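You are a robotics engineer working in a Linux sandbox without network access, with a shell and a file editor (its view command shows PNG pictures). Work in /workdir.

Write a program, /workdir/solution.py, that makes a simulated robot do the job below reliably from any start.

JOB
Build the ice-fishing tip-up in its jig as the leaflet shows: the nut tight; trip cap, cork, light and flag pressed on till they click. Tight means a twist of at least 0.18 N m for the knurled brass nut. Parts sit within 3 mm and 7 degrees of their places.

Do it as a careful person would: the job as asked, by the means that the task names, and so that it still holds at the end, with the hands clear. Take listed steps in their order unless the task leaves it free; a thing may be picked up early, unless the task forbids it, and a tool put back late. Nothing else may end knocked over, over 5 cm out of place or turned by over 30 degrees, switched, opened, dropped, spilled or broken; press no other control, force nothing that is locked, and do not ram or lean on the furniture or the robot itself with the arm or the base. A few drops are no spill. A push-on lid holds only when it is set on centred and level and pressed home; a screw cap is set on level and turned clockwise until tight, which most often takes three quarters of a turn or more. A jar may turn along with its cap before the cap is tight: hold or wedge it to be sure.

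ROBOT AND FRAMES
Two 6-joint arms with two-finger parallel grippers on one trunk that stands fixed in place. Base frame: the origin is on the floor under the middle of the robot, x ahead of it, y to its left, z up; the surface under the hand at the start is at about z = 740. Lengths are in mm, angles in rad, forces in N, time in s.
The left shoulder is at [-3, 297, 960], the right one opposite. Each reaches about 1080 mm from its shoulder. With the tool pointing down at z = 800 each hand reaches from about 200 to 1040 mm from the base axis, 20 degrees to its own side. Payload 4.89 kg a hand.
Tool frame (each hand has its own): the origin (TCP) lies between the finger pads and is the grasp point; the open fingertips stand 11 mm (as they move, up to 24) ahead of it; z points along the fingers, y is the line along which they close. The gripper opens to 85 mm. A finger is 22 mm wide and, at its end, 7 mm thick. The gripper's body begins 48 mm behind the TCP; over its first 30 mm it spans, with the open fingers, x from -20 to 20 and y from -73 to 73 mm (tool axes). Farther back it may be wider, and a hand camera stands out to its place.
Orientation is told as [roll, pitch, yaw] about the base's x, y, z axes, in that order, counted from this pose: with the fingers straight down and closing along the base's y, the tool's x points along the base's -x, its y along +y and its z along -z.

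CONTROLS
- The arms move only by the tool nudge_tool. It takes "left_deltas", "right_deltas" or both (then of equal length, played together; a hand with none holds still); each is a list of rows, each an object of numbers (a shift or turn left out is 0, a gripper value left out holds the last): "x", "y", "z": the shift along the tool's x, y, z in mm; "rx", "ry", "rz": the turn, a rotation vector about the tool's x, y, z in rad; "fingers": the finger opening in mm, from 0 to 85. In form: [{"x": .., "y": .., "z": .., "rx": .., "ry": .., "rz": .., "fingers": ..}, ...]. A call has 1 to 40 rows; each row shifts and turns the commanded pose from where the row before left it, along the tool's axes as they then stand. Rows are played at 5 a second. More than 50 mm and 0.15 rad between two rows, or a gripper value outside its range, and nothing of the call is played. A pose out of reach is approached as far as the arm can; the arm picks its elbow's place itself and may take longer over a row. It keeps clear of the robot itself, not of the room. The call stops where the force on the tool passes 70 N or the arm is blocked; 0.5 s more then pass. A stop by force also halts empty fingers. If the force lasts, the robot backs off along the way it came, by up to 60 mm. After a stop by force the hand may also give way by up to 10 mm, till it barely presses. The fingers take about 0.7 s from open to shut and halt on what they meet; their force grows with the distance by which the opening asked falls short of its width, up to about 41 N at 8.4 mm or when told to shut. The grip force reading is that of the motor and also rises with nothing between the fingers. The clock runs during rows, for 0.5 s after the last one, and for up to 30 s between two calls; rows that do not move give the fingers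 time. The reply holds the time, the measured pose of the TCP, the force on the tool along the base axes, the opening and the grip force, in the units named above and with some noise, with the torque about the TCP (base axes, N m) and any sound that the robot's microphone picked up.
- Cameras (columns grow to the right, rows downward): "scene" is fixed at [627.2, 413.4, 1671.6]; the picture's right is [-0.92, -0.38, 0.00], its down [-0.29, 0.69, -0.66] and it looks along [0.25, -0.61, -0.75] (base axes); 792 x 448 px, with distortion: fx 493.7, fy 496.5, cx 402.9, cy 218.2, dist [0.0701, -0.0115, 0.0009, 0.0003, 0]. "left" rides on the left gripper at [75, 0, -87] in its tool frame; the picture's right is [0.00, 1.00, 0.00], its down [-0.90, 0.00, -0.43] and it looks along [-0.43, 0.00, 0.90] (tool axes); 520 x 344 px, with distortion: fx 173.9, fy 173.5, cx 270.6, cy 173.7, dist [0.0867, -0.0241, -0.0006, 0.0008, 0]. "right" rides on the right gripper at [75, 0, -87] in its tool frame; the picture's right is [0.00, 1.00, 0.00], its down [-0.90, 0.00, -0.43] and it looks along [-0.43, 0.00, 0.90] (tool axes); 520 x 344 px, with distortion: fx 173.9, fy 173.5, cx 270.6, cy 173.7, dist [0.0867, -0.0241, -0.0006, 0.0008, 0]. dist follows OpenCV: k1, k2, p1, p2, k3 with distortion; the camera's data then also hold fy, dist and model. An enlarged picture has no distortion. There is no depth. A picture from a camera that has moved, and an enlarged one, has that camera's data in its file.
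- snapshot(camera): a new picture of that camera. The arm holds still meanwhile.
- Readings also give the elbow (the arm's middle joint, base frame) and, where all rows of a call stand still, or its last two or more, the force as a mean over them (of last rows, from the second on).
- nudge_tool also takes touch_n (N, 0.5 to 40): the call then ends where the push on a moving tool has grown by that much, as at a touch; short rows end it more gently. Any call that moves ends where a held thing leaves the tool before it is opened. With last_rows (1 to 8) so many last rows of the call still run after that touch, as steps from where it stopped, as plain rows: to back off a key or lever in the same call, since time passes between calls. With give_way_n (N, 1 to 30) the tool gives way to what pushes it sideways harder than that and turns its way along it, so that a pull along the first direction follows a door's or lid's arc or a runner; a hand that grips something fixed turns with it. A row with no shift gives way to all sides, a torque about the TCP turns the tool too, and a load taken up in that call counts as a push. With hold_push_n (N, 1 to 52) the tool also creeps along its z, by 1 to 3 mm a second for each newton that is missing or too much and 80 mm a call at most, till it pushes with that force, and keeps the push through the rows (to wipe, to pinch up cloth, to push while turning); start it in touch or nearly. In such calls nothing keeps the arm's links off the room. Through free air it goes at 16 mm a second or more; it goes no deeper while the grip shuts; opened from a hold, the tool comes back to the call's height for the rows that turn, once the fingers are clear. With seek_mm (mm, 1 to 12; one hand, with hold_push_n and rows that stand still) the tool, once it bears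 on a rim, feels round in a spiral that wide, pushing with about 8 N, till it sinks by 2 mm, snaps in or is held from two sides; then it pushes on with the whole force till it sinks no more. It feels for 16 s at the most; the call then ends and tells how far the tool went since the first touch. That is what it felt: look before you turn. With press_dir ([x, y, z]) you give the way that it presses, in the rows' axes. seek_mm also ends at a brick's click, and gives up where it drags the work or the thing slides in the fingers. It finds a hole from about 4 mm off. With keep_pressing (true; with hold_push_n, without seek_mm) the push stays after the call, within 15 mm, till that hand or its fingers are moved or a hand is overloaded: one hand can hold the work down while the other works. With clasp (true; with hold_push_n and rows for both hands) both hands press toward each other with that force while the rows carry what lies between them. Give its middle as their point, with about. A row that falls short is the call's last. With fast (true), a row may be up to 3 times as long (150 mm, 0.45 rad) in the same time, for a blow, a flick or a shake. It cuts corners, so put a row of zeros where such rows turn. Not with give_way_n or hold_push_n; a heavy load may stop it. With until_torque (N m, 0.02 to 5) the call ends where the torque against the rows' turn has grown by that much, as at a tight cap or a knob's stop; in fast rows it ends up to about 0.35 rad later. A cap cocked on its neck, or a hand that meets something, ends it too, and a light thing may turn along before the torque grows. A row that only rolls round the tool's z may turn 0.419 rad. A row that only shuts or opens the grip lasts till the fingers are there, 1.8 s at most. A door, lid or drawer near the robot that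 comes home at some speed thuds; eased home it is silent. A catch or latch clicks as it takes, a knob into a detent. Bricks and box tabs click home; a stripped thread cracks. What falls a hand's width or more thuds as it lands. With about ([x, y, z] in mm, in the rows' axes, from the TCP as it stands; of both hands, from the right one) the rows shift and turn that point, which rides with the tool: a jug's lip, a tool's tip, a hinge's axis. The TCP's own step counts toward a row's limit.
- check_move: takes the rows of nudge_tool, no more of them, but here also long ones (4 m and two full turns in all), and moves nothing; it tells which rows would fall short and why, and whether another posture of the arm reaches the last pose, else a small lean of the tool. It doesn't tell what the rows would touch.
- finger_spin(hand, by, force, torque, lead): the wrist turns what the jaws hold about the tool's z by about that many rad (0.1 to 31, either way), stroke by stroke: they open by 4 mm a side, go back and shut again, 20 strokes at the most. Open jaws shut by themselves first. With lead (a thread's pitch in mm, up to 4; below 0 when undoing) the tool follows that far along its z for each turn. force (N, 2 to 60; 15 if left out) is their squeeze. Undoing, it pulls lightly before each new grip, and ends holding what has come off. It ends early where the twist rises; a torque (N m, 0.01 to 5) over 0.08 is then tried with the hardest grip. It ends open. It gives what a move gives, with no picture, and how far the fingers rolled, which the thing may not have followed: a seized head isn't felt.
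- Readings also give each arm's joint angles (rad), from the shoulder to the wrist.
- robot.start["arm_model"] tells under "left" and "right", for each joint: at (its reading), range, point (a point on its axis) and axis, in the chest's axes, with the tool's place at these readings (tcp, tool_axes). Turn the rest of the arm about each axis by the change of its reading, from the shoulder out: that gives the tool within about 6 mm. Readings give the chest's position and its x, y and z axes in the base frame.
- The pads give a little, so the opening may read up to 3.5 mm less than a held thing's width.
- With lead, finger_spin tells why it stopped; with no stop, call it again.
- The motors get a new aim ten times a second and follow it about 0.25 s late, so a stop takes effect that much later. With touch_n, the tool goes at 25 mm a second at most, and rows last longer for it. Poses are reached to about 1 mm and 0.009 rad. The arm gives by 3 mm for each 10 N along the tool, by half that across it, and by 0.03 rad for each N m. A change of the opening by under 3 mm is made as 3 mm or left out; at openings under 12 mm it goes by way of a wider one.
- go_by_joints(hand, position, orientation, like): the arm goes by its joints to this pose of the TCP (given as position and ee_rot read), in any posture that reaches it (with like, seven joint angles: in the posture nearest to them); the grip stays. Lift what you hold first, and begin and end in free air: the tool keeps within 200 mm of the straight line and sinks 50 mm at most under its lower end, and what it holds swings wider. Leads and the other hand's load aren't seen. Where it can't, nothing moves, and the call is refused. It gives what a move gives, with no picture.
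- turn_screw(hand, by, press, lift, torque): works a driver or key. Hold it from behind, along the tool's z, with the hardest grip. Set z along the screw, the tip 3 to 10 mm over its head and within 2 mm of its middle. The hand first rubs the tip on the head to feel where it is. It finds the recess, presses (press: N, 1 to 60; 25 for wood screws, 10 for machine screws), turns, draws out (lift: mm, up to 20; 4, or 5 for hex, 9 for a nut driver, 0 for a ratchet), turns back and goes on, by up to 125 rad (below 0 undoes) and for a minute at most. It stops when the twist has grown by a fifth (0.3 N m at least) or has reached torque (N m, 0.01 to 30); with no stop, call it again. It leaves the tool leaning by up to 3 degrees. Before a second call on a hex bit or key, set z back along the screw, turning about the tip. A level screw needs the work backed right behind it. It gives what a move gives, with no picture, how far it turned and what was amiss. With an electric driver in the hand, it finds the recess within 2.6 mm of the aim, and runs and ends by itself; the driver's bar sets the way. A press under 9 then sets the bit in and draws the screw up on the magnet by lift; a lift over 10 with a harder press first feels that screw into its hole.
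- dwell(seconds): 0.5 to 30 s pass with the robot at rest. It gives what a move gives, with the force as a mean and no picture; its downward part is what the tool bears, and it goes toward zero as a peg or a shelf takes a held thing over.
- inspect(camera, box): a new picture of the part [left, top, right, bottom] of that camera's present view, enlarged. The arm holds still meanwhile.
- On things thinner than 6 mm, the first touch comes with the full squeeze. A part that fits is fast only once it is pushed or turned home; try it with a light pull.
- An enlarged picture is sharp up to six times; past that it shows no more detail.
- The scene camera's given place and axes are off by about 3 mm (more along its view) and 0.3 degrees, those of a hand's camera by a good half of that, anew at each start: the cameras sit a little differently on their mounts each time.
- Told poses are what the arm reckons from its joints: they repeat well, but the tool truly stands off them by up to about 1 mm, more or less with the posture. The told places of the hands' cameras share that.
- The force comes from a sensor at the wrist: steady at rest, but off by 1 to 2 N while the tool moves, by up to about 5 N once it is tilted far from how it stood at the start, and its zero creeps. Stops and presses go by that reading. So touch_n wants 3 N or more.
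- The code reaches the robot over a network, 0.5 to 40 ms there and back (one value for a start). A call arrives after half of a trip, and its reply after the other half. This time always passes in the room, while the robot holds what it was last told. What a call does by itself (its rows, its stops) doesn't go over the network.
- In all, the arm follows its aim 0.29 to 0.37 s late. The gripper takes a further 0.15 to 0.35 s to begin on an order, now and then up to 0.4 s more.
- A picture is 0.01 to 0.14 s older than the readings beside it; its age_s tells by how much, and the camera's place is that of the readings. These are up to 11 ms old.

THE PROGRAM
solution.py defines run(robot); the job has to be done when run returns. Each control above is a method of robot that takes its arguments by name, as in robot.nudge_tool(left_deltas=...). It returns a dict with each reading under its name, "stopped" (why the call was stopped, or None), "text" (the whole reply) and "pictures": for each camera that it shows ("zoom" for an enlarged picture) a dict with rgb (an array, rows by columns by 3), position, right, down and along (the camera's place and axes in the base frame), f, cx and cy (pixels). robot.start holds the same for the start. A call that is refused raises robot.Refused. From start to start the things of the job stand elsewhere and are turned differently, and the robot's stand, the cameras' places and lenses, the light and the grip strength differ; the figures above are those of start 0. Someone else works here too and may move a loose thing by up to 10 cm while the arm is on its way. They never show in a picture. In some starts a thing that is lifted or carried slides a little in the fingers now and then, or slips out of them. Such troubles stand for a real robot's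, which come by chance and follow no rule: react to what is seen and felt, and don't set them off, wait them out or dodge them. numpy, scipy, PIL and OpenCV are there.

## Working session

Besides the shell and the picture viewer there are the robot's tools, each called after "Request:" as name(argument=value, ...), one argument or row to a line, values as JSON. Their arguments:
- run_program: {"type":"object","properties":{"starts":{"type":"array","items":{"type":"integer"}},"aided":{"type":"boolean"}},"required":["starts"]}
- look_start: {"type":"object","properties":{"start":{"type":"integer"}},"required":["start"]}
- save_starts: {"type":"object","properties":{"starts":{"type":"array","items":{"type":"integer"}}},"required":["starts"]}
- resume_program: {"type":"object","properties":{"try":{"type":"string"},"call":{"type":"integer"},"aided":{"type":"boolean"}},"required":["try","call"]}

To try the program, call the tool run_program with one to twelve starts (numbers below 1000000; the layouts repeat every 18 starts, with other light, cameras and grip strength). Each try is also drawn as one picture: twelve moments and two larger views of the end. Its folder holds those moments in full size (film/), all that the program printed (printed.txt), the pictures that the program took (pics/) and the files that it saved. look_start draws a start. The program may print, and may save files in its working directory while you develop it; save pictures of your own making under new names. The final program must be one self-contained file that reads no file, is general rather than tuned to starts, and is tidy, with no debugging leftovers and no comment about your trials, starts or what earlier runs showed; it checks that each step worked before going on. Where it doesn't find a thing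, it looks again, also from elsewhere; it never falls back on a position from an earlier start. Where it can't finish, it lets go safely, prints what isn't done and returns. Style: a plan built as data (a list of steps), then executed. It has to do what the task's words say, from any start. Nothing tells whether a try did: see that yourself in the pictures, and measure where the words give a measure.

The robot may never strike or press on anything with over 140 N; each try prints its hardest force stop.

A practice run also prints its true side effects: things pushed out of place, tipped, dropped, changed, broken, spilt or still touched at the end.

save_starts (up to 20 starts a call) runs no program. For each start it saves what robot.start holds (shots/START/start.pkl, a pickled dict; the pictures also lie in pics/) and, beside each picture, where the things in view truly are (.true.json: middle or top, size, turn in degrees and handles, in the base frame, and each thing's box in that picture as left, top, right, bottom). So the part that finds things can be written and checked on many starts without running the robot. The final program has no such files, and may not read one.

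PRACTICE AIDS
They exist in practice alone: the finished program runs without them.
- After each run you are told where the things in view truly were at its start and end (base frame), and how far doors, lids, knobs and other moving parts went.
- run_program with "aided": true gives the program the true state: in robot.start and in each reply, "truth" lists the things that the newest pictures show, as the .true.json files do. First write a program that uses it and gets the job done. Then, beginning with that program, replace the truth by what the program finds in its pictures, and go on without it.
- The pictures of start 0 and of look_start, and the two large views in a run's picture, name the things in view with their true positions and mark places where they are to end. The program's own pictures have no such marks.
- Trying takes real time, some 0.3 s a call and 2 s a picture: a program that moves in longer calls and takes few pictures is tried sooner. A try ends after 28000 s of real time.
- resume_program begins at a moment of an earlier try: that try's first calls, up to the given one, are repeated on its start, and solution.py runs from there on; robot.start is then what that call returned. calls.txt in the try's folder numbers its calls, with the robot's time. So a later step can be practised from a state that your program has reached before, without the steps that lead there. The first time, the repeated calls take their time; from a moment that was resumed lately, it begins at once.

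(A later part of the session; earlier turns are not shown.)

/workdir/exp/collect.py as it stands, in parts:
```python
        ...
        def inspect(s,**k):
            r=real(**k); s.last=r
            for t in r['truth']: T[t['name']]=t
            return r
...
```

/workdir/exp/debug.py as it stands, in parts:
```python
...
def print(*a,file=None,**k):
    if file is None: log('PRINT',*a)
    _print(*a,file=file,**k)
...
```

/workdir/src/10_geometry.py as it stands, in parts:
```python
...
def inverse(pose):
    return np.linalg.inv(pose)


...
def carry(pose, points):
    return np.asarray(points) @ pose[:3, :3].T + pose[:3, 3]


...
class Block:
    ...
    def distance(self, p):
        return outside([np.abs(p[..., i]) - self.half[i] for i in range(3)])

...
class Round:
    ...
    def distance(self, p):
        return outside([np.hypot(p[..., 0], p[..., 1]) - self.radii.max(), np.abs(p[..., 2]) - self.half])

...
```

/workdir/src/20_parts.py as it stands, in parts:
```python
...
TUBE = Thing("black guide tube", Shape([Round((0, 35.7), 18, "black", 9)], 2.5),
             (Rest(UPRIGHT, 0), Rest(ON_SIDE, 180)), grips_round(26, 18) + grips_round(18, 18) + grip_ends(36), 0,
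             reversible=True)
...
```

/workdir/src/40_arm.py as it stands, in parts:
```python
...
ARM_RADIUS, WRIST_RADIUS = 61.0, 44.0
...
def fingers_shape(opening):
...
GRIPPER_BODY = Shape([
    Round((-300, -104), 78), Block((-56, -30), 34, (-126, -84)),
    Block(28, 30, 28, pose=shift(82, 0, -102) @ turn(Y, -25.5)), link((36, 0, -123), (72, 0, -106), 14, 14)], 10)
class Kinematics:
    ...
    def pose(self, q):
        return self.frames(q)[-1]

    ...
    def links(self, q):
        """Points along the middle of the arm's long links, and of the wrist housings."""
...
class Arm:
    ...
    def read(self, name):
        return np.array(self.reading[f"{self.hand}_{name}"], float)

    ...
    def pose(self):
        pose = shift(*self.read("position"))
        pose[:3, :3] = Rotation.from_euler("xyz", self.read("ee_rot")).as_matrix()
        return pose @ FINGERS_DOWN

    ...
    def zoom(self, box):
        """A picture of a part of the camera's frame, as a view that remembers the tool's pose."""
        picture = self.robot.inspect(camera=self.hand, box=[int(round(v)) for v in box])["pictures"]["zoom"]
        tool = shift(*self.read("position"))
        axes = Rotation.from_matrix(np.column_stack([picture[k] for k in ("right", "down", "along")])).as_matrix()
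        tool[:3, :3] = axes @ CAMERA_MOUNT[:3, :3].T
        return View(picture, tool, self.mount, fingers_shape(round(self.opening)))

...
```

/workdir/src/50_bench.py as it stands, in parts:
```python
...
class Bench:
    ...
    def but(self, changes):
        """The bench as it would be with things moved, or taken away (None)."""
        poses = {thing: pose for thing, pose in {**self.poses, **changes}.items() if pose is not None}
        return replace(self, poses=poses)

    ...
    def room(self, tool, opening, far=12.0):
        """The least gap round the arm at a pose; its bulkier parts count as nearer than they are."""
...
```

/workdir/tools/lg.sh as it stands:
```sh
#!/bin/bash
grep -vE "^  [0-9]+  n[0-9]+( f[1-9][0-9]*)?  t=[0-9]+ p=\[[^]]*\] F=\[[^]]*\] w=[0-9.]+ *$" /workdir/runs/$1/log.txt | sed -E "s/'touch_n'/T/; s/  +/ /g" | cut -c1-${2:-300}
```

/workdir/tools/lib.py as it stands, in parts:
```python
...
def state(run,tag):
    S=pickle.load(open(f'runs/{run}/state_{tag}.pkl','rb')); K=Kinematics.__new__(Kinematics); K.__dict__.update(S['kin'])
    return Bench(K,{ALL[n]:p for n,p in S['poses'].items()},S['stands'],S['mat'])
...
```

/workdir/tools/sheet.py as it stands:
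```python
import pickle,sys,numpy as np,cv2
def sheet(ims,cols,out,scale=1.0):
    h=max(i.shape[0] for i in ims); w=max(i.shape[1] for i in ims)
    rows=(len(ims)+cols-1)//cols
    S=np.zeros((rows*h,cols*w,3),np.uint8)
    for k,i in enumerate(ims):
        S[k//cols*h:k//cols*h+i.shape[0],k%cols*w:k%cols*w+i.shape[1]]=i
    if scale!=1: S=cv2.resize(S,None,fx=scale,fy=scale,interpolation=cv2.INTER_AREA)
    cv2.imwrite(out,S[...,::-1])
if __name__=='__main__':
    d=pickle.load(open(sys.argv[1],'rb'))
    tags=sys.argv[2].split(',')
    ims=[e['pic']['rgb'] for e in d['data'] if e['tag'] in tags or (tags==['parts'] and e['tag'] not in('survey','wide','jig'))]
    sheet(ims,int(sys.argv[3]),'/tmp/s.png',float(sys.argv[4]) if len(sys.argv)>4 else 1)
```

Request:
run_program(
  starts=[5,14,17,0,1,2,4,6],
  aided=true,
)

```text
start 5: the program ran to its end; ended at 745 s after 233 calls; force stops 0; side effects: none; picture: runs/022_start5/film.png
truly, at the start (base frame, mm): spool shaft middle [910.0, -460.0, 824.0], turned -90.0 degrees; line spool middle [780.0, -513.0, 758.0], turned 164.0 degrees; red drag washer middle [870.0, 10.0, 756.0], turned -90.0 degrees; black guide tube middle [849.0, -637.0, 758.0], turned -11.0 degrees; pale cross stick middle [735.0, 94.0, 750.0], turned 107.0 degrees; orange flag stick middle [1009.0, -127.0, 750.0], turned -108.0 degrees; steel top washer middle [870.0, 65.0, 756.0], turned -90.0 degrees; knurled brass nut middle [986.0, -568.0, 747.0], turned -88.0 degrees; black trip cap middle [708.0, -596.0, 749.0], turned -133.0 degrees; red signal flag middle [805.0, -663.0, 746.0], turned 2.0 degrees; green strike light middle [802.0, -606.0, 749.0], turned 29.0 degrees; hook cork middle [703.0, -377.0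, 749.0], turned -140.0 degrees
truly, at the end (base frame, mm): spool shaft middle [890.0, -235.0, 824.0], turned -90.0 degrees; line spool middle [889.0, -235.0, 793.0], turned -46.0 degrees; red drag washer middle [899.0, -189.0, 747.0], turned -53.0 degrees; black guide tube middle [849.0, -637.0, 758.0], turned -11.0 degrees; pale cross stick middle [735.0, 94.0, 750.0], turned 107.0 degrees; orange flag stick middle [741.0, -191.0, 750.0], turned 105.0 degrees; steel top washer middle [870.0, 65.0, 756.0], turned -90.0 degrees; knurled brass nut middle [986.0, -568.0, 747.0], turned -88.0 degrees; black trip cap middle [708.0, -596.0, 749.0], turned -133.0 degrees; red signal flag middle [805.0, -663.0, 747.0], turned 2.0 degrees; green strike light middle [802.0, -606.0, 749.0], turned 29.0 degrees; hook cork middle [703.0, -377.0, 749.0], turned -140.0 degrees
Setback: the spool shaft has slipped out.
Setback: injected drop.
Setback: injected drop.
Setback: there is no way to take the red drag washer.
Setback: there is no way to take the red drag washer.
Setback: there is no way to take the red drag washer.
Setback: there is no way to take the red drag washer.
Setback: there is no way to take the red drag washer.
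Setback: there is no way to take the red drag washer.
Setback: there is no way to take the red drag washer.
Setback: there is no way to take the red drag washer.
Giving up: the red drag washer can't be put in place.
Not done: red drag washer, black guide tube, pale cross stick, orange flag stick, steel top washer, knurled brass nut, black trip cap, hook cork, green strike light, red signal flag.

start 14: the program ran to its end; ended at 1885 s after 673 calls; force stops 0; side effects: none; picture: runs/022_start14/film.png
truly, at the start (base frame, mm): spool shaft middle [910.0, -560.0, 824.0], turned -90.0 degrees; line spool middle [811.0, -600.0, 758.0], turned -5.0 degrees; red drag washer middle [870.0, -90.0, 756.0], turned -90.0 degrees; black guide tube middle [650.0, -544.0, 758.0], turned -85.0 degrees; pale cross stick middle [719.0, -113.0, 750.0], turned -120.0 degrees; orange flag stick middle [1030.0, -189.0, 750.0], turned 88.0 degrees; steel top washer middle [870.0, -35.0, 756.0], turned -90.0 degrees; knurled brass nut middle [967.0, -666.0, 747.0], turned -168.0 degrees; black trip cap middle [674.0, -614.0, 749.0], turned -162.0 degrees; red signal flag middle [827.0, -438.0, 748.0], turned 9.0 degrees; green strike light middle [950.0, -557.0, 749.0], turned 57.0 degrees; hook cork middle [843.0, -493.0, 749.0], turned -107.0 degrees
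truly, at the end (base frame, mm): spool shaft middle [890.0, -335.0, 825.0], turned -92.0 degrees; line spool middle [890.0, -335.0, 793.0], turned -67.0 degrees; red drag washer middle [889.0, -335.0, 813.0], turned -113.0 degrees; black guide tube middle [889.0, -335.0, 833.0], turned -58.0 degrees; pale cross stick middle [889.0, -335.0, 861.0], turned 90.0 degrees; orange flag stick middle [889.0, -335.0, 861.0], turned 180.0 degrees; steel top washer middle [889.0, -335.0, 873.0], turned 2.0 degrees; knurled brass nut middle [889.0, -335.0, 882.0], turned 81.0 degrees; black trip cap middle [889.0, -335.0, 904.0], turned -176.0 degrees; red signal flag middle [764.0, -335.0, 921.0], turned -179.0 degrees; green strike light middle [995.0, -336.0, 882.0], turned 148.0 degrees; hook cork middle [951.0, -335.0, 875.0], turned -171.0 degrees
Setback: the pale cross stick has moved.
Setback: injected drop.
Setback: injected drop.
Setback: the steel top washer wasn't grasped.
Setback: injected drop.
Setback: injected drop.
The tip-up is built.

start 17: the program ran to its end; ended at 920 s after 315 calls; force stops 3, the hardest at 535 N; side effects: pressed on tipup jig with the arm or base; picture: runs/022_start17/film.png
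truly, at the start (base frame, mm): spool shaft middle [910.0, -510.0, 824.0], turned -90.0 degrees; line spool middle [960.0, -757.0, 758.0], turned 70.0 degrees; red drag washer middle [870.0, -40.0, 756.0], turned -90.0 degrees; black guide tube middle [808.0, -693.0, 758.0], turned -148.0 degrees; pale cross stick middle [751.0, -155.0, 750.0], turned 107.0 degrees; orange flag stick middle [649.0, -145.0, 750.0], turned 97.0 degrees; steel top washer middle [870.0, 11.0, 756.0], turned -93.0 degrees; knurled brass nut middle [972.0, -573.0, 747.0], turned 73.0 degrees; black trip cap middle [827.0, -506.0, 749.0], turned -102.0 degrees; red signal flag middle [723.0, -618.0, 746.0], turned 33.0 degrees; green strike light middle [799.0, -593.0, 749.0], turned -19.0 degrees; hook cork middle [800.0, -306.0, 749.0], turned 40.0 degrees
truly, at the end (base frame, mm): spool shaft middle [890.0, -285.0, 824.0], turned -90.0 degrees; line spool middle [891.0, -286.0, 793.0], turned 70.0 degrees; red drag washer middle [890.0, -286.0, 813.0], turned -149.0 degrees; black guide tube middle [759.0, -473.0, 749.0], turned 19.0 degrees; pale cross stick middle [751.0, -155.0, 750.0], turned 107.0 degrees; orange flag stick middle [649.0, -145.0, 750.0], turned 97.0 degrees; steel top washer middle [870.0, 11.0, 756.0], turned -93.0 degrees; knurled brass nut middle [972.0, -573.0, 747.0], turned 73.0 degrees; black trip cap middle [827.0, -506.0, 749.0], turned -102.0 degrees; red signal flag middle [723.0, -618.0, 746.0], turned 33.0 degrees; green strike light middle [799.0, -593.0, 749.0], turned -19.0 degrees; carburetor leaflet middle [1131.0, -525.0, 873.0], turned 90.0 degrees; checker middle [924.0, -977.0, 730.0], turned 0.0 degrees; tin of beeswax middle [690.0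, -900.0, 737.0], turned 0.0 degrees; checker middle [1022.0, -977.0, 730.0], turned 0.0 degrees; checker middle [823.0, -977.0, 730.0], turned 0.0 degrees
Setback: injected drop.
Setback: injected drop.
Setback: there is no way to take the black guide tube.
Setback: there is no way to take the black guide tube.
Setback: there is no way to take the black guide tube.
Setback: there is no way to take the black guide tube.
Setback: there is no way to take the black guide tube.
Setback: there is no way to take the black guide tube.
Setback: the arm was stopped on its way.
Setback: there is no room to move the fingers.
Setback: there is no room to move the fingers.
Giving up: the black guide tube can't be put in place.
The hand isn't clear: there is no room to move the fingers.
Not done: black guide tube, pale cross stick, orange flag stick, steel top washer, knurled brass nut, black trip cap, hook cork, green strike light, red signal flag.

start 0: the program ran to its end; ended at 596 s after 271 calls; force stops 0; side effects: none; picture: runs/022_start0/film.png
truly, at the start (base frame, mm): spool shaft middle [910.0, -460.0, 824.0], turned -90.0 degrees; line spool middle [983.0, -267.0, 758.0], turned -64.0 degrees; red drag washer middle [870.0, 10.0, 756.0], turned -90.0 degrees; black guide tube middle [778.0, -403.0, 758.0], turned -75.0 degrees; pale cross stick middle [664.0, -103.0, 750.0], turned 100.0 degrees; orange flag stick middle [798.0, -26.0, 750.0], turned 76.0 degrees; steel top washer middle [870.0, 65.0, 756.0], turned -90.0 degrees; knurled brass nut middle [976.0, -386.0, 747.0], turned -80.0 degrees; black trip cap middle [956.0, -677.0, 749.0], turned 109.0 degrees; red signal flag middle [886.0, -724.0, 746.0], turned -23.0 degrees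; green strike light middle [672.0, -324.0, 749.0], turned -155.0 degrees; hook cork middle [755.0, -338.0, 749.0], turned 11.0 degrees
truly, at the end (base frame, mm): spool shaft middle [890.0, -235.0, 824.0], turned -90.0 degrees; line spool middle [890.0, -235.0, 793.0], turned -128.0 degrees; red drag washer middle [890.0, -235.0, 813.0], turned -91.0 degrees; black guide tube middle [890.0, -235.0, 833.0], turned -76.0 degrees; pale cross stick middle [890.0, -234.0, 861.0], turned 90.0 degrees; orange flag stick middle [890.0, -234.0, 861.0], turned -180.0 degrees; steel top washer middle [899.0, -41.0, 742.0], turned -122.0 degrees; knurled brass nut middle [976.0, -386.0, 747.0], turned -80.0 degrees; black trip cap middle [956.0, -677.0, 749.0], turned 109.0 degrees; red signal flag middle [886.0, -724.0, 746.0], turned -23.0 degrees; green strike light middle [672.0, -324.0, 749.0], turned -155.0 degrees; hook cork middle [755.0, -338.0, 749.0], turned 11.0 degrees
Setback: injected drop.
Setback: there is no way to take the steel top washer.
Setback: there is no way to take the steel top washer.
Setback: there is no way to take the steel top washer.
Setback: there is no way to take the steel top washer.
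Setback: there is no way to take the steel top washer.
Setback: there is no way to take the steel top washer.
Setback: there is no way to take the steel top washer.
Setback: there is no way to take the steel top washer.
Setback: there is no way to take the steel top washer.
Giving up: the steel top washer can't be put in place.
Not done: steel top washer, knurled brass nut, black trip cap, hook cork, green strike light, red signal flag.

start 1: the program ran to its end; ended at 1262 s after 518 calls; force stops 0; side effects: none; picture: runs/022_start1/film.png
truly, at the start (base frame, mm): spool shaft middle [910.0, -460.0, 824.0], turned -90.0 degrees; line spool middle [975.0, -147.0, 758.0], turned -72.0 degrees; red drag washer middle [870.0, 10.0, 756.0], turned -90.0 degrees; black guide tube middle [833.0, -438.0, 758.0], turned -7.0 degrees; pale cross stick middle [700.0, 35.0, 750.0], turned 70.0 degrees; orange flag stick middle [782.0, 69.0, 750.0], turned 90.0 degrees; steel top washer middle [870.0, 65.0, 756.0], turned -90.0 degrees; knurled brass nut middle [742.0, -513.0, 747.0], turned 40.0 degrees; black trip cap middle [650.0, -625.0, 749.0], turned 95.0 degrees; red signal flag middle [704.0, -613.0, 750.0], turned -78.0 degrees; green strike light middle [866.0, -306.0, 754.0], turned -5.0 degrees; hook cork middle [977.0, -369.0, 749.0], turned 153.0 degrees
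truly, at the end (base frame, mm): spool shaft middle [890.0, -235.0, 825.0], turned -93.0 degrees; line spool middle [891.0, -235.0, 793.0], turned -63.0 degrees; red drag washer middle [890.0, -235.0, 813.0], turned -70.0 degrees; black guide tube middle [890.0, -235.0, 833.0], turned 20.0 degrees; pale cross stick middle [890.0, -235.0, 861.0], turned 90.0 degrees; orange flag stick middle [890.0, -235.0, 861.0], turned -180.0 degrees; steel top washer middle [890.0, -235.0, 873.0], turned -180.0 degrees; knurled brass nut middle [890.0, -235.0, 882.0], turned 8.0 degrees; black trip cap middle [890.0, -235.0, 904.0], turned -2.0 degrees; red signal flag middle [766.0, -235.0, 921.0], turned 179.0 degrees; green strike light middle [995.0, -234.0, 881.0], turned 172.0 degrees; hook cork middle [952.0, -235.0, 875.0], turned -159.0 degrees
Setback: injected drop.
Setback: the line spool has moved.
Setback: injected drop.
Setback: injected drop.
Setback: injected drop.
The tip-up is built.

start 2: the program ran to its end; ended at 1188 s after 514 calls; force stops 0; side effects: none; picture: runs/022_start2/film.png
truly, at the start (base frame, mm): spool shaft middle [910.0, -460.0, 824.0], turned -90.0 degrees; line spool middle [667.0, -564.0, 758.0], turned 9.0 degrees; red drag washer middle [870.0, 10.0, 756.0], turned -90.0 degrees; black guide tube middle [783.0, -583.0, 758.0], turned 165.0 degrees; pale cross stick middle [961.0, -50.0, 750.0], turned -84.0 degrees; orange flag stick middle [772.0, 4.0, 750.0], turned 89.0 degrees; steel top washer middle [870.0, 65.0, 756.0], turned -90.0 degrees; knurled brass nut middle [772.0, -318.0, 747.0], turned -90.0 degrees; black trip cap middle [950.0, -400.0, 749.0], turned 161.0 degrees; red signal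 flag middle [774.0, -419.0, 746.0], turned -116.0 degrees; green strike light middle [745.0, -544.0, 749.0], turned -179.0 degrees; hook cork middle [958.0, -283.0, 749.0], turned 24.0 degrees
truly, at the end (base frame, mm): spool shaft middle [890.0, -235.0, 825.0], turned -92.0 degrees; line spool middle [890.0, -234.0, 793.0], turned 155.0 degrees; red drag washer middle [890.0, -235.0, 813.0], turned -92.0 degrees; black guide tube middle [890.0, -235.0, 833.0], turned -84.0 degrees; pale cross stick middle [890.0, -235.0, 861.0], turned 90.0 degrees; orange flag stick middle [890.0, -235.0, 861.0], turned -180.0 degrees; steel top washer middle [890.0, -235.0, 873.0], turned -180.0 degrees; knurled brass nut middle [890.0, -235.0, 882.0], turned -167.0 degrees; black trip cap middle [890.0, -235.0, 904.0], turned -180.0 degrees; red signal flag middle [766.0, -235.0, 921.0], turned 180.0 degrees; green strike light middle [995.0, -234.0, 881.0], turned -175.0 degrees; hook cork middle [952.0, -235.0, 875.0], turned -117.0 degrees
Setback: injected drop.
Setback: injected drop.
Setback: injected drop.
Setback: injected drop.
The tip-up is built.

start 4: the program ran to its end; ended at 477 s after 204 calls; force stops 0; side effects: none; picture: runs/022_start4/film.png
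truly, at the start (base frame, mm): spool shaft middle [910.0, -510.0, 824.0], turned -90.0 degrees; line spool middle [779.0, -445.0, 758.0], turned -78.0 degrees; red drag washer middle [870.0, -40.0, 756.0], turned -90.0 degrees; black guide tube middle [808.0, -542.0, 758.0], turned -161.0 degrees; pale cross stick middle [662.0, -73.0, 750.0], turned -100.0 degrees; orange flag stick middle [814.0, -3.0, 750.0], turned -92.0 degrees; steel top washer middle [870.0, 15.0, 756.0], turned -90.0 degrees; knurled brass nut middle [984.0, -400.0, 747.0], turned -24.0 degrees; black trip cap middle [652.0, -591.0, 749.0], turned 53.0 degrees; red signal flag middle [735.0, -612.0, 746.0], turned 67.0 degrees; green strike light middle [790.0, -343.0, 749.0], turned 93.0 degrees; hook cork middle [725.0, -297.0, 749.0], turned 32.0 degrees
truly, at the end (base frame, mm): spool shaft middle [890.0, -285.0, 824.0], turned -90.0 degrees; line spool middle [889.0, -284.0, 793.0], turned 73.0 degrees; red drag washer middle [908.0, -148.0, 745.0], turned -105.0 degrees; black guide tube middle [808.0, -542.0, 758.0], turned -161.0 degrees; pale cross stick middle [662.0, -73.0, 750.0], turned -100.0 degrees; orange flag stick middle [814.0, -3.0, 750.0], turned -92.0 degrees; steel top washer middle [870.0, 15.0, 756.0], turned -90.0 degrees; knurled brass nut middle [984.0, -400.0, 747.0], turned -24.0 degrees; black trip cap middle [652.0, -591.0, 749.0], turned 53.0 degrees; red signal flag middle [735.0, -612.0, 746.0], turned 67.0 degrees; green strike light middle [790.0, -343.0, 749.0], turned 93.0 degrees; hook cork middle [725.0, -297.0, 749.0], turned 32.0 degrees
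Setback: injected drop.
Setback: there is no way to take the red drag washer.
Setback: there is no way to take the red drag washer.
Setback: there is no way to take the red drag washer.
Setback: there is no way to take the red drag washer.
Setback: there is no way to take the red drag washer.
Setback: there is no way to take the red drag washer.
Setback: there is no way to take the red drag washer.
Setback: there is no way to take the red drag washer.
Setback: there is no way to take the red drag washer.
Giving up: the red drag washer can't be put in place.
Not done: red drag washer, black guide tube, pale cross stick, orange flag stick, steel top washer, knurled brass nut, black trip cap, hook cork, green strike light, red signal flag.

start 6: the program ran to its end; ended at 1356 s after 562 calls; force stops 0; side effects: none; picture: runs/022_start6/film.png
truly, at the start (base frame, mm): spool shaft middle [910.0, -460.0, 824.0], turned -90.0 degrees; line spool middle [977.0, -455.0, 758.0], turned 70.0 degrees; red drag washer middle [870.0, 10.0, 756.0], turned -90.0 degrees; black guide tube middle [644.0, -475.0, 758.0], turned -150.0 degrees; pale cross stick middle [868.0, -81.0, 750.0], turned -174.0 degrees; orange flag stick middle [765.0, 88.0, 750.0], turned 108.0 degrees; steel top washer middle [870.0, 65.0, 756.0], turned -90.0 degrees; knurled brass nut middle [984.0, -641.0, 747.0], turned 33.0 degrees; black trip cap middle [783.0, -296.0, 749.0], turned -167.0 degrees; red signal flag middle [953.0, -671.0, 746.0], turned -160.0 degrees; green strike light middle [799.0, -678.0, 749.0], turned -50.0 degrees; hook cork middle [872.0, -299.0, 754.0], turned -178.0 degrees
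truly, at the end (base frame, mm): spool shaft middle [890.0, -235.0, 824.0], turned -90.0 degrees; line spool middle [1027.0, -355.0, 774.0], turned 71.0 degrees; red drag washer middle [870.0, 10.0, 756.0], turned -90.0 degrees; black guide tube middle [644.0, -475.0, 758.0], turned -150.0 degrees; pale cross stick middle [868.0, -81.0, 750.0], turned -174.0 degrees; orange flag stick middle [765.0, 88.0, 750.0], turned 108.0 degrees; steel top washer middle [870.0, 65.0, 756.0], turned -90.0 degrees; knurled brass nut middle [984.0, -641.0, 747.0], turned 33.0 degrees; black trip cap middle [783.0, -296.0, 749.0], turned -167.0 degrees; red signal flag middle [953.0, -671.0, 746.0], turned -160.0 degrees; green strike light middle [799.0, -678.0, 749.0], turned -50.0 degrees; hook cork middle [773.0, -374.0, 749.0], turned 54.0 degrees
Setback: injected drop.
Setback: the line spool isn't found.
Setback: the line spool isn't found.
Setback: the line spool isn't found.
Setback: the line spool isn't found.
Setback: the line spool isn't found.
Setback: the line spool isn't found.
Setback: the line spool isn't found.
Setback: the line spool isn't found.
Setback: the line spool isn't found.
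Giving up: the line spool can't be put in place.
Not done: line spool, red drag washer, black guide tube, pale cross stick, orange flag stick, steel top washer, knurled brass nut, black trip cap, hook cork, green strike light, red signal flag.
```

```bash
cd /workdir; bash tools/lg.sh 022_start17 230 | awk '/INJECT drop black/,0' | grep -vE "^ ?lower|^> search|^spot" | sed -n '1,14p'; echo ...; tail -32 runs/022_start17/log.txt | cut -c1-330
```

```text
INJECT drop black guide tube at share 0.71 [ 891. -381. 964.]
 206 n1 f26 t=482 p=[890.6, -380.7, 963.9] F=[-1.9, -0.4, 0.0] w=26.7 heard: thud
 207 n1 f0 t=484 p=[890.6, -380.7, 963.8] F=[-1.8, -0.5, -0.2] w=0.0 
PRINT Setback: injected drop.
 208 dwell n0 {'seconds': 1.5} t=486 p=[890.6, -380.7, 963.8] F=[-1.8, -0.4, 0.0] w=0.0 
 210 n6 {T: 10.0} t=490 p=[890.6, -380.7, 1023.9] F=[-1.4, -0.3, -0.8] w=28.1 
> locate black guide tube [730s]
FIT 27 confirm tube moved [10.5 -9.3 -7. ] [-0.7 -3.5 -0. ] edge 0.67/0.21 at [ 904. -390.8 733.1] err [ 38.9 -41.5 -3.1] n1 score 0.58 up [ 0. -0. 1.]
PRINT Setback: there is no way to take the black guide tube.
> locate black guide tube [1208s]
FIT 28 confirm tube moved [-0. -0. -5.3] [4.4 4.9 0.8] edge 0.62/0.15 at [ 902.5 -389.5 727.8] err [ 38.9 -41.5 -8.4] n1 score 0.53 up [0. 0.1 1. ]
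PRINT Setback: there is no way to take the black guide tube.
> locate black guide tube [1445s]
FIT 29 confirm tube moved [-0.2 0.2 0. ] [0. 0. 0.] edge 0.56/0.23 at [ 902.3 -389.3 727.8] err [ 38.7 -41.3 -8.4] n1 score 0.56 up [0. 0.1 1. ]
...
  305  n40  t=885 p=[758.6, -392.6, 1119.9] F=[0.6, 0.0, 0.3] w=18.1 
  306  n40  t=894 p=[769.7, -435.7, 852.4] F=[0.5, -2.4, -1.9] w=18.1 
  307  n12  t=897 p=[754.4, -434.9, 795.8] F=[0.2, -3.2, -2.7] w=18.1 
  308  n6 {'touch_n': 5.0} t=899 p=[754.4, -435.0, 773.8] F=[0.5, -3.0, -3.1] w=18.1 
   lower [10] from [-0.2 -0.3 32.2] lean [0.1 0.1 0.1] height 10.2
  309  n17 {'touch_n': 3.5} t=902 p=[754.3, -435.1, 763.6] F=[0.9, -3.0, -2.7] w=18.1 stopped in row 14: TOUCH
   lower [-6.   3.5] from [-0.2 -0.4 10.2] lean [0.1 0.1 0.1] height -0.0
  310  n1 f28  t=904 p=[754.3, -435.1, 763.5] F=[0.7, -2.9, -3.4] w=27.5 
  311  n5 {'touch_n': 10.0} t=907 p=[754.6, -435.0, 823.3] F=[0.6, -3.2, -3.3] w=27.5 
> locate black guide tube [2491s]
  312  n1 f85  t=910 p=[864.9, -613.2, 974.2] F=[94.9, -166.2, 98.3] w=36.5 stops so far: 1, the hardest at 535 N stopped in row 1: the force on the tool passed its limit at 535 N (the readings are from after the stop); the commanded pose is now the measured one
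  313  n14  t=911 p=[864.3, -584.3, 964.9] F=[60.4, -11.5, -31.5] w=53.2 stops so far: 2, the hardest at 535 N stopped in row 1: the force on the tool passed its limit at 334 N (the readings are from after the stop); the commanded pose is now the measured one
  314  n2  t=911 p=[881.3, -631.5, 978.6] F=[40.6, -66.2, 3.6] w=49.7 stops so far: 3, the hardest at 535 N stopped in row 1: the force on the tool passed its limit at 222 N (the readings are from after the stop); the commanded pose is now the measured one
PRINT Setback: the arm was stopped on its way.
> look_again  [2494s]
spot pale cross stick False q 0.00 at [ 751. -156.  741.] up [ 0. -0.  1.] [ 0.3 -0.7  0.9] [2495s]
spot orange flag stick False q 0.00 at [ 648. -146.  741.] up [-0.  0.  1.] [-0.6 -0.8  1.3] [2495s]
spot steel top washer False q 0.00 at [870.  11. 755.] up [ 0. -0.  1.] [ 0.1 -0.2  0.6] [2495s]
spot knurled brass nut False q 0.00 at [ 972. -573.  741.] up [ 0. -0.  1.] [-0.1 -0.2  0.8] [2495s]
spot black trip cap False q 0.00 at [ 827. -506.  742.] up [-0.  0.  1.] [ 0.1 -0.5  1.6] [2495s]
spot hook cork False q 0.00 at [ 792. -359.  748.] up [-1.  -0.   0.1] [-0.1 -0.5  0.3] [2495s]
spot green strike light False q 0.00 at [ 776. -585.  750.] up [-1.  0. -0.] [-0.1 -0.   0.8] [2495s]
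spot red signal flag False q 0.00 at [ 673. -575.  752.] up [-0.2  1.  -0. ] [ 0.7 -0.7  1.4] [2496s]
> locate black guide tube [2496s]
PRINT Setback: there is no room to move the fingers.
> locate black guide tube [2496s]
PRINT Setback: there is no room to move the fingers.
PRINT Giving up: the black guide tube can't be put in place.
> withdraw  [2496s]
  315  n5 {'touch_n': 5.0} t=920 p=[921.5, -673.9, 975.3] F=[1.4, -3.8, -4.5] w=50.0 the right forearm leant on something, up to 1326 N hardest press of base, trunk or arm so far: 1147 N stops so far: 3, the hardest at 535 N
PRINT The hand isn't clear: there is no room to move the fingers.
PRINT Not done: black guide tube, pale cross stick, orange flag stick, steel top washer, knurled brass nut, black trip cap, hook cork, green strike light, red signal flag.
```

View /workdir/runs/022_start17/film.png

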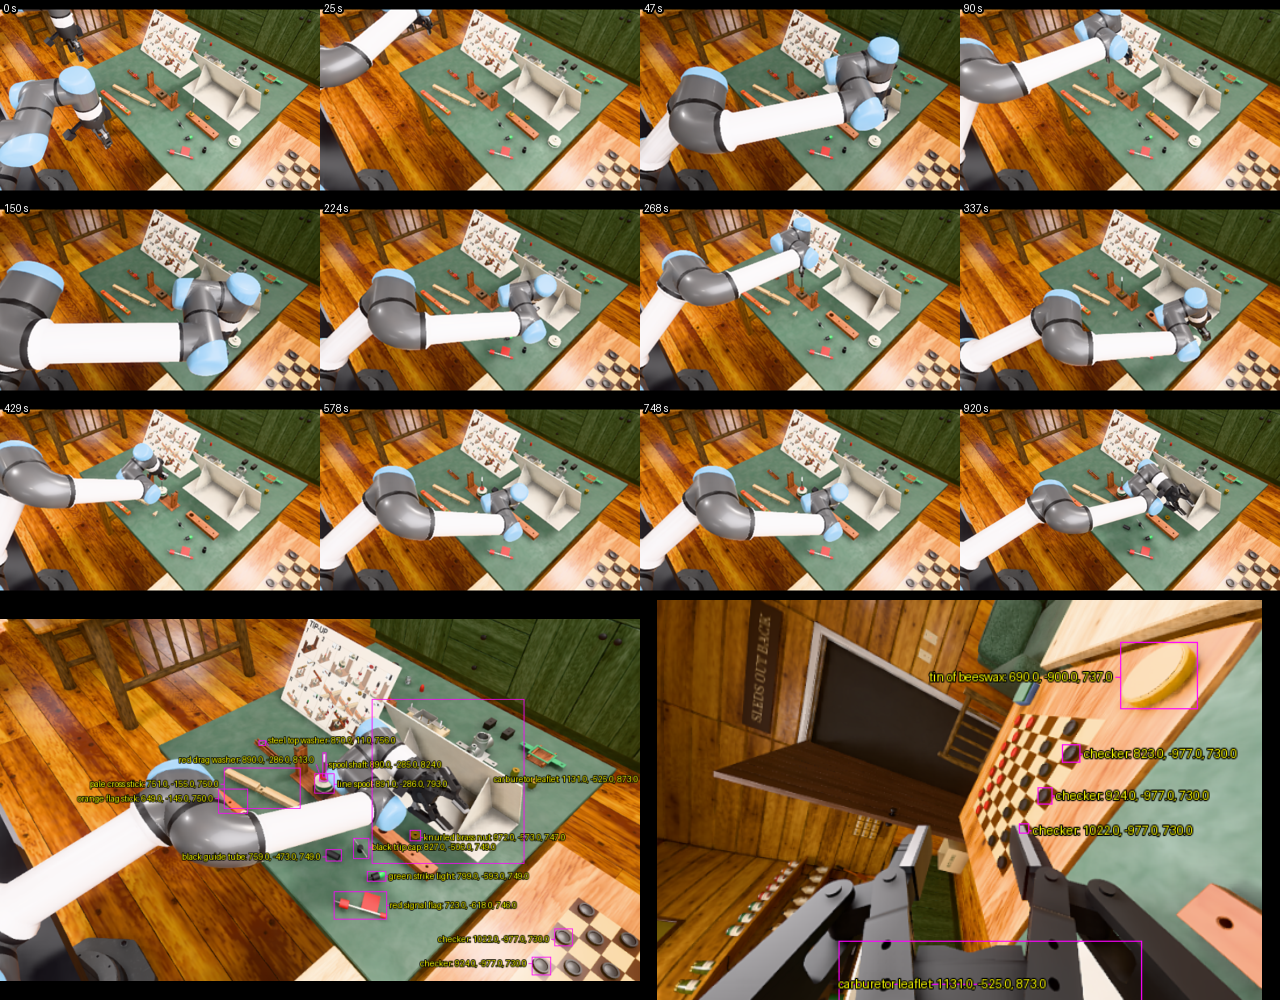

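```bash
cd /workdir && sed -n '300,316p' runs/022_start17/calls.txt | cut -c1-420; grep -n -B12 "^  305 " runs/022_start17/log.txt | cut -c1-200; cat exp/probe_arm.py
```

```text
300 864.9 s inspect
301 868.3 s nudge_tool
302 869.2 s nudge_tool
303 870.7 s nudge_tool
304 872.8 s nudge_tool
305 885.4 s nudge_tool
306 894.1 s nudge_tool
307 897.2 s nudge_tool
308 899.2 s nudge_tool
309 902.5 s nudge_tool
310 903.8 s nudge_tool
311 906.9 s nudge_tool
312 909.7 s nudge_tool
313 910.8 s nudge_tool
314 911.4 s nudge_tool
315 920.1 s nudge_tool
289-  294  n19  t=824 p=[867.0, -327.5, 839.8] F=[-0.2, -0.3, 0.6] w=85.3 
290-  296  n9  t=827 p=[805.7, -333.3, 820.3] F=[-0.2, -0.6, 0.9] w=85.3 
291-FIT 34 confirm tube moved [0.2 2.9 3.4] [   0.    -0.1 -179.7] edge 0.93/0.88 at [ 860.5 -332.2  753.9] err [ 0.6 -0.6 -0.1] n4 score 0.93 up [-1. -0.  0.]
292-> take black guide tube cost 13.8 w18 tilt 27/68 slide 4.0 goal [ 759.8 -453.9  775.7] [2446s]
293-  298  n1 f34  t=858 p=[805.8, -333.3, 820.0] F=[-0.3, -0.6, 1.3] w=34.3 
294-  299  n29  t=865 p=[858.3, -345.2, 833.6] F=[-0.5, -0.7, -0.5] w=34.3 
295-FIT 35 hover tube moved [-0.8 -0.4  0.6] [-0.  -0.   0.2] edge 0.98/0.84 at [ 859.6 -332.6  754.5] err [-0.3 -0.9  0.6] 
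296-  301  n11 {'touch_n': 7.0} t=868 p=[857.9, -346.2, 773.8] F=[-0.5, -0.8, -0.8] w=34.3 
297-  302  n1  t=869 p=[857.1, -345.6, 773.8] F=[-0.9, -0.4, -0.7] w=34.3 
298-  303  n1 f0  t=871 p=[857.1, -345.6, 773.7] F=[-1.3, -0.8, -0.3] w=18.1 
299-  304  n7  t=873 p=[856.9, -346.3, 834.2] F=[0.0, -1.2, -1.2] w=18.1 
300-> set_down  [2464s]
301:  305  n40  t=885 p=[758.6, -392.6, 1119.9] F=[0.6, 0.0, 0.3] w=18.1 
import pickle
def run(robot):
    K=Kinematics.__new__(Kinematics); K.__dict__.update(base=np.array([60.,-420.1,960.1]),limits=np.array([[-2.97,2.97],[-1.66,1.95],[0.03,2.86],[-1.15,4.76],[-2.97,2.97],[-3.05,3.05]]),upper=424.957,fore=392.032,aside=133.98,wrist=99.99,tool=242.02,reach=1078.9)
    arm=Arm.__new__(Arm); arm.robot=robot; arm.hand='right'; arm.reading=robot.start; arm.aim=arm.pose; arm.heard=''
    B=Bench(K); top=np.array([795.3,-174.2,903.5])
    def q_of(o,s,h,ang=0.0,q4=2.3):
        d=top-K.base; R=math.hypot(*d[:2]); pan=math.atan2(d[1],d[0])-math.asin(s/R); far=math.sqrt(R*R-s*s)-o; high=d[2]+h
        span=math.hypot(far,high); el=math.acos((span**2-K.upper**2-K.fore**2)/(2*K.upper*K.fore)); sh=math.atan2(far,high)-math.asin(K.fore*math.sin(el)/span)
        return np.array([pan,sh,el,sh+el+math.pi/2-ang,q4,0.0])
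    def qnow(): return arm.read('joint angles')[[0,1,3,4,5,6]]
    def goq(q):
        r=arm.play(B.arc(qnow(),q,30))
        if r: print('stopped',r)
    arm.line(shift(-60,-30,230)@arm.aim)
    goq(q_of(60,0,220)); res=[]
    grid=[(o,0) for o in (-25,0,20,35,50,65)]+[(0,s) for s in (-60,-45,-25,25,60,100,134,160,180)]+[(35,s) for s in (-40,-20,30,60,100,134,160)]+[(-25,s) for s in (-45,-25,60,134)]+[(55,134)]
    for o,s in grid:
        goq(q_of(o,s,120)); hit=None
        for h in np.arange(99,-10,-3):
            arm.play([K.pose(q_of(o,s,h))])
            if 'leant' in arm.reading['text'] or arm.reading['stopped']:
                hit=[l for l in arm.reading['text'].split('\n') if 'leant' in l]; break
        q=qnow(); f=K.frames(q); d=top-f[1]; out=np.array([math.cos(q[0]),math.sin(q[0]),0]); side=cross(Z,out); fd=unit(f[1]-f[0])
        print(o,s,'h',h,'osz',np.round([d@out,d@side,d[2]]),'fore',np.round([d@fd,d@cross(side,fd)]),hit and hit[0][10:],flush=True)
        res.append((q,hit)); goq(q_of(o,s,120))
    robot.snapshot(camera='scene')
    pickle.dump(res,open('res.pkl','wb'))
```

```bash
cd /workdir && cat > solution.py <<'E'
def run(robot):
    s=robot.start
    print({k:v for k,v in s.items() if k.startswith('right') })
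    print(s['text'])
    r=robot.check_move(right_deltas=[{'fingers':85}]); print(r['text'])
    r=robot.check_move(right_deltas=[{'z':-20}]); print(r['text'])
    r=robot.nudge_tool(right_deltas=[{'fingers':85}]); print(r['text'])
E
python3 - <<'E'
exec(open('/workdir/tools/lib.py').read())
B=state('022_start17','build3'); print(B.kinematics.limits.T)
E
```

```text
[[-2.97 -1.66  0.03 -1.15 -2.97 -3.05]
 [ 2.97  1.95  2.86  4.76  2.97  3.05]]
```

Request:
resume_program(
  try="022_start17",
  call=311,
)

```text
start 17: the program ran to its end; ended at 910 s after 3 calls; force stops 1, the hardest at 535 N; side effects: pressed on tipup jig with the arm or base; pressed on shaft holder with the arm or base; picture: runs/023_start17/film.png
truly, at the start (base frame, mm): spool shaft middle [910.0, -510.0, 824.0], turned -90.0 degrees; line spool middle [960.0, -757.0, 758.0], turned 70.0 degrees; red drag washer middle [870.0, -40.0, 756.0], turned -90.0 degrees; black guide tube middle [808.0, -693.0, 758.0], turned -148.0 degrees; pale cross stick middle [751.0, -155.0, 750.0], turned 107.0 degrees; orange flag stick middle [649.0, -145.0, 750.0], turned 97.0 degrees; steel top washer middle [870.0, 11.0, 756.0], turned -93.0 degrees; knurled brass nut middle [972.0, -573.0, 747.0], turned 73.0 degrees; black trip cap middle [827.0, -506.0, 749.0], turned -102.0 degrees; red signal flag middle [723.0, -618.0, 746.0], turned 33.0 degrees; green strike light middle [799.0, -593.0, 749.0], turned -19.0 degrees; hook cork middle [800.0, -306.0, 749.0], turned 40.0 degrees
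truly, at the end (base frame, mm): spool shaft middle [890.0, -285.0, 824.0], turned -90.0 degrees; line spool middle [891.0, -286.0, 793.0], turned 70.0 degrees; red drag washer middle [890.0, -286.0, 813.0], turned -149.0 degrees; black guide tube middle [759.0, -473.0, 749.0], turned 19.0 degrees; pale cross stick middle [751.0, -155.0, 750.0], turned 107.0 degrees; orange flag stick middle [649.0, -145.0, 750.0], turned 97.0 degrees; steel top washer middle [870.0, 11.0, 756.0], turned -93.0 degrees; knurled brass nut middle [972.0, -573.0, 747.0], turned 73.0 degrees; black trip cap middle [827.0, -506.0, 749.0], turned -102.0 degrees; red signal flag middle [723.0, -618.0, 746.0], turned 33.0 degrees; green strike light middle [799.0, -593.0, 749.0], turned -19.0 degrees; carburetor leaflet middle [1131.0, -525.0, 873.0], turned 90.0 degrees; tin of beeswax middle [690.0, -900.0, 737.0], turned 0.0 degrees; checker middle [823.0, -977.0, 730.0], turned 0.0 degrees; checker middle [924.0, -977.0, 730.0], turned 0.0 degrees
{'right_position': [754.7, -435.1, 823.3], 'right_ee_rot': [0.003, 1.183, 1.838], 'right_force': [0.6, -3.2, -3.3], 'right_wrist_torque': [-0.16, 0.04, 0.0], 'right_width': 27.5, 'right_grip_force': 0.1, 'right_joint angles': [0.105, 0.951, 0.0, 1.611, 2.934, 2.724, -1.974], 'right_elbow': [404.2, -377.1, 1207.0], "right joints allow a turn about the tool's z of": [5.061, -1.047]}
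clock: 906.9
left_position: [329.6, 520.0, 1149.7]
left_ee_rot: [-0.002, 0.0, 0.0]
left_force: [0.2, -1.3, -0.6]
left_wrist_torque: [0.14, 0.04, -0.01]
left_width: 85.3
left_grip_force: 0.1
left_joint angles: [-0.841, -0.572, 0.0, 1.951, 1.379, 1.569, -0.841]
left_elbow: [-88.1, 244.2, 1317.2]
right_position: [754.7, -435.1, 823.3]
right_ee_rot: [0.003, 1.183, 1.838]
right_force: [0.6, -3.2, -3.3]
right_wrist_torque: [-0.16, 0.04, 0.0]
right_width: 27.5
right_grip_force: 0.1
right_joint angles: [0.105, 0.951, 0.0, 1.611, 2.934, 2.724, -1.974]
right_elbow: [404.2, -377.1, 1207.0]
right joints allow a turn about the tool's z of: [5.061, -1.047]
chest position: [0.2, -0.1, 959.9]
chest axes: [[1.0, 0.0, 0.0], [0.0, 1.0, 0.0], [0.0, 0.0, 1.0]]
every row is in reach
every row is in reach
clock: 909.7
left_position: [334.4, 517.1, 1150.1]
left_ee_rot: [0.0, 0.004, 0.0]
left_force: [4.8, -4.8, 0.2]
left_mean force: [0.13, -1.25, -0.56]
left_wrist_torque: [0.53, 0.52, 0.02]
left_width: 85.3
left_grip_force: 0.1
left_joint angles: [-0.838, -0.569, 0.0, 1.95, 1.379, 1.569, -0.838]
left_elbow: [-88.0, 244.8, 1317.9]
right_position: [865.0, -613.1, 974.2]
right_ee_rot: [-1.26, 0.894, 0.265]
right_force: [94.9, -166.2, 98.3]
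right_mean force: [7.12, -7.84, -9.94]
right_wrist_torque: [5.49, 3.75, 0.91]
right_width: 36.5
right_grip_force: 0.0
right_joint angles: [-0.11, 1.051, 0.0, 1.063, 2.707, 2.911, -1.52]
right_elbow: [428.0, -453.9, 1170.8]
right joints allow a turn about the tool's z of: [2.443, -1.222]
chest position: [2.2, -1.7, 959.9]
chest axes: [[1.0, -0.0004, -0.0022], [0.0004, 1.0, 0.0019], [0.0022, -0.0019, 1.0]]
stops so far: 1, the hardest at 535 N
stopped in row 1 (right hand): the force on the tool passed its limit at 535 N (the readings are from after the stop); the commanded pose is now the measured one
```

```bash
cd /workdir && cat > solution.py <<'E'
def show(tag,r): print(tag,r['clock'],r['right_position'],r['right_joint angles'],r['right_force'],r['right_width'],r['stopped'],flush=True)
def run(robot):
    robot.snapshot(camera='scene'); robot.inspect(camera='scene',box=[250,100,550,300])
    show('still',robot.nudge_tool(right_deltas=[{}]))
    show('still',robot.nudge_tool(right_deltas=[{}]*3))
    for f in (35,45,55,65,75,85):
        r=robot.nudge_tool(right_deltas=[{'fingers':f}]); show(f,r)
        if r['stopped']: break
    robot.inspect(camera='scene',box=[250,100,550,300])
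E
```

```text
(no output)
```

Request:
resume_program(
  try="022_start17",
  call=311,
)

```text
start 17: the program ran to its end; ended at 914 s after 9 calls; force stops 1, the hardest at 190 N; side effects: tipup upper does not stay where it was left; pressed on hobby table with the arm or base; picture: runs/024_start17/film.png
truly, at the start (base frame, mm): spool shaft middle [910.0, -510.0, 824.0], turned -90.0 degrees; line spool middle [960.0, -757.0, 758.0], turned 70.0 degrees; red drag washer middle [870.0, -40.0, 756.0], turned -90.0 degrees; black guide tube middle [808.0, -693.0, 758.0], turned -148.0 degrees; pale cross stick middle [751.0, -155.0, 750.0], turned 107.0 degrees; orange flag stick middle [649.0, -145.0, 750.0], turned 97.0 degrees; steel top washer middle [870.0, 11.0, 756.0], turned -93.0 degrees; knurled brass nut middle [972.0, -573.0, 747.0], turned 73.0 degrees; black trip cap middle [827.0, -506.0, 749.0], turned -102.0 degrees; red signal flag middle [723.0, -618.0, 746.0], turned 33.0 degrees; green strike light middle [799.0, -593.0, 749.0], turned -19.0 degrees; hook cork middle [800.0, -306.0, 749.0], turned 40.0 degrees
truly, at the end (base frame, mm): spool shaft middle [890.0, -285.0, 824.0], turned -90.0 degrees; line spool middle [891.0, -286.0, 793.0], turned 70.0 degrees; red drag washer middle [890.0, -286.0, 813.0], turned -149.0 degrees; black guide tube middle [760.0, -455.0, 758.0], turned -92.0 degrees; pale cross stick middle [751.0, -155.0, 750.0], turned 107.0 degrees; orange flag stick middle [649.0, -145.0, 750.0], turned 97.0 degrees; steel top washer middle [870.0, 11.0, 756.0], turned -93.0 degrees; knurled brass nut middle [972.0, -573.0, 747.0], turned 73.0 degrees; black trip cap middle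 [827.0, -506.0, 749.0], turned -102.0 degrees; red signal flag middle [723.0, -618.0, 746.0], turned 33.0 degrees; green strike light middle [799.0, -593.0, 749.0], turned -19.0 degrees; hook cork middle [775.0, -363.0, 749.0], turned -79.0 degrees; carburetor leaflet middle [1131.0, -525.0, 873.0], turned 90.0 degrees; tin of beeswax middle [690.0, -900.0, 737.0], turned 0.0 degrees
still 907.9 [754.8, -435.1, 823.4] [0.105, 0.951, 0.0, 1.611, 2.934, 2.724, -1.974] [0.5, -3.1, -3.3] 27.5 None
still 909.2 [754.8, -435.1, 823.4] [0.105, 0.951, 0.0, 1.611, 2.934, 2.724, -1.974] [0.6, -3.1, -3.4] 27.5 None
35 910.3 [754.7, -435.1, 823.4] [0.105, 0.951, 0.0, 1.611, 2.934, 2.724, -1.974] [0.5, -3.0, -3.5] 34.8 None
45 911.4 [754.8, -435.1, 823.4] [0.105, 0.951, 0.0, 1.611, 2.934, 2.724, -1.974] [0.4, -3.1, -3.3] 44.8 None
55 912.5 [757.7, -437.4, 819.3] [0.103, 0.965, 0.0, 1.592, 2.902, 2.737, -1.955] [39.1, -27.5, 3.3] 51.6 None
65 913.8 [797.5, -486.0, 804.4] [0.031, 1.026, 0.0, 1.395, 2.555, 2.74, -1.785] [20.0, -47.3, -5.7] 51.3 stopped in row 1 (right hand): the force on the tool passed its limit at 190 N (the readings are from after the stop); the commanded pose is now the measured one
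```

```bash
cd /workdir && cat > /tmp/t4.py <<'E'
exec(open('/workdir/tools/lib.py').read())
B=state('022_start17','build3'); K=B.kinematics
q=np.array([0.105,0.951,1.611,2.934,2.724,-1.974]); T=K.pose(q); arm,wr=K.links(q); print(T[:3,3])
for w in (18,28,45,51,65,85):
    S=fingers_shape(w); print(w,'fingers-arm',round(S.distance(carry(inverse(T),arm)).min()-ARM_RADIUS,1),'fingers-wrist1',round(S.distance(carry(inverse(T),wr[:8])).min()-WRIST_RADIUS,1),'room',B.but({TUBE:None}).room(T,w))
print('body-arm',GRIPPER_BODY.distance(carry(inverse(T),arm)).min()-ARM_RADIUS,'body-wr',GRIPPER_BODY.distance(carry(inverse(T),wr[:8])).min()-WRIST_RADIUS)
print(carry(inverse(T),arm[-4:]))
# self clearance over the wrist's range
for q4 in (2.0,2.2,2.3,2.4,2.5,2.6,2.7,2.79):
    m=[]
    for q3 in np.arange(-1.1,4.7,.15):
        for q5 in np.arange(-3,3,.3):
            q=np.array([0,0.7,1.3,q3,q4,q5]); T=K.pose(q)
            if T[2,2]>-0.3: continue
            a=carry(inverse(T),K.links(q)[0]); m.append((fingers_shape(85).distance(a).min()-ARM_RADIUS,GRIPPER_BODY.distance(a).min()-ARM_RADIUS))
    print(q4,np.min(m,axis=0))
E
python3 /tmp/t4.py
```

```text
[ 754.97 -434.54  823.73]
18 fingers-arm -1.0 fingers-wrist1 8.3 room 7.870032163293487
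28 fingers-arm -3.7 fingers-wrist1 7.1 room 7.870032163293487
45 fingers-arm -8.0 fingers-wrist1 5.5 room 7.870032163293487
51 fingers-arm -9.4 fingers-wrist1 5.2 room 7.870032163293487
65 fingers-arm -12.4 fingers-wrist1 4.7 room 7.870032163293487
85 fingers-arm -16.0 fingers-wrist1 3.2 room 7.870032163293487
body-arm 7.870032163293487 body-wr 16.97752999999986
[[  49.07  141.98 -147.78]
 [  33.45  130.6  -139.42]
 [  17.83  119.23 -131.07]
 [   2.22  107.85 -122.72]]
2.0 [52.87 25.81]
2.2 [30.53  3.13]
2.3 [19.73 -8.18]
2.4 [  9.39 -18.46]
2.5 [ -0.36 -27.96]
2.6 [ -9.32 -36.75]
2.7 [-17.22 -44.49]
2.79 [-23.26 -49.65]
```

```bash
cd /workdir && python3 -c "
import cv2,glob,numpy as np
f=sorted(glob.glob('runs/024_start17/pics/*zoom.png')); print(f[-3:]); cv2.imwrite('/tmp/a.jpg',cv2.imread(f[-2]))"
```

```text
['runs/024_start17/pics/357_zoom.png', 'runs/024_start17/pics/364_zoom.png']
```

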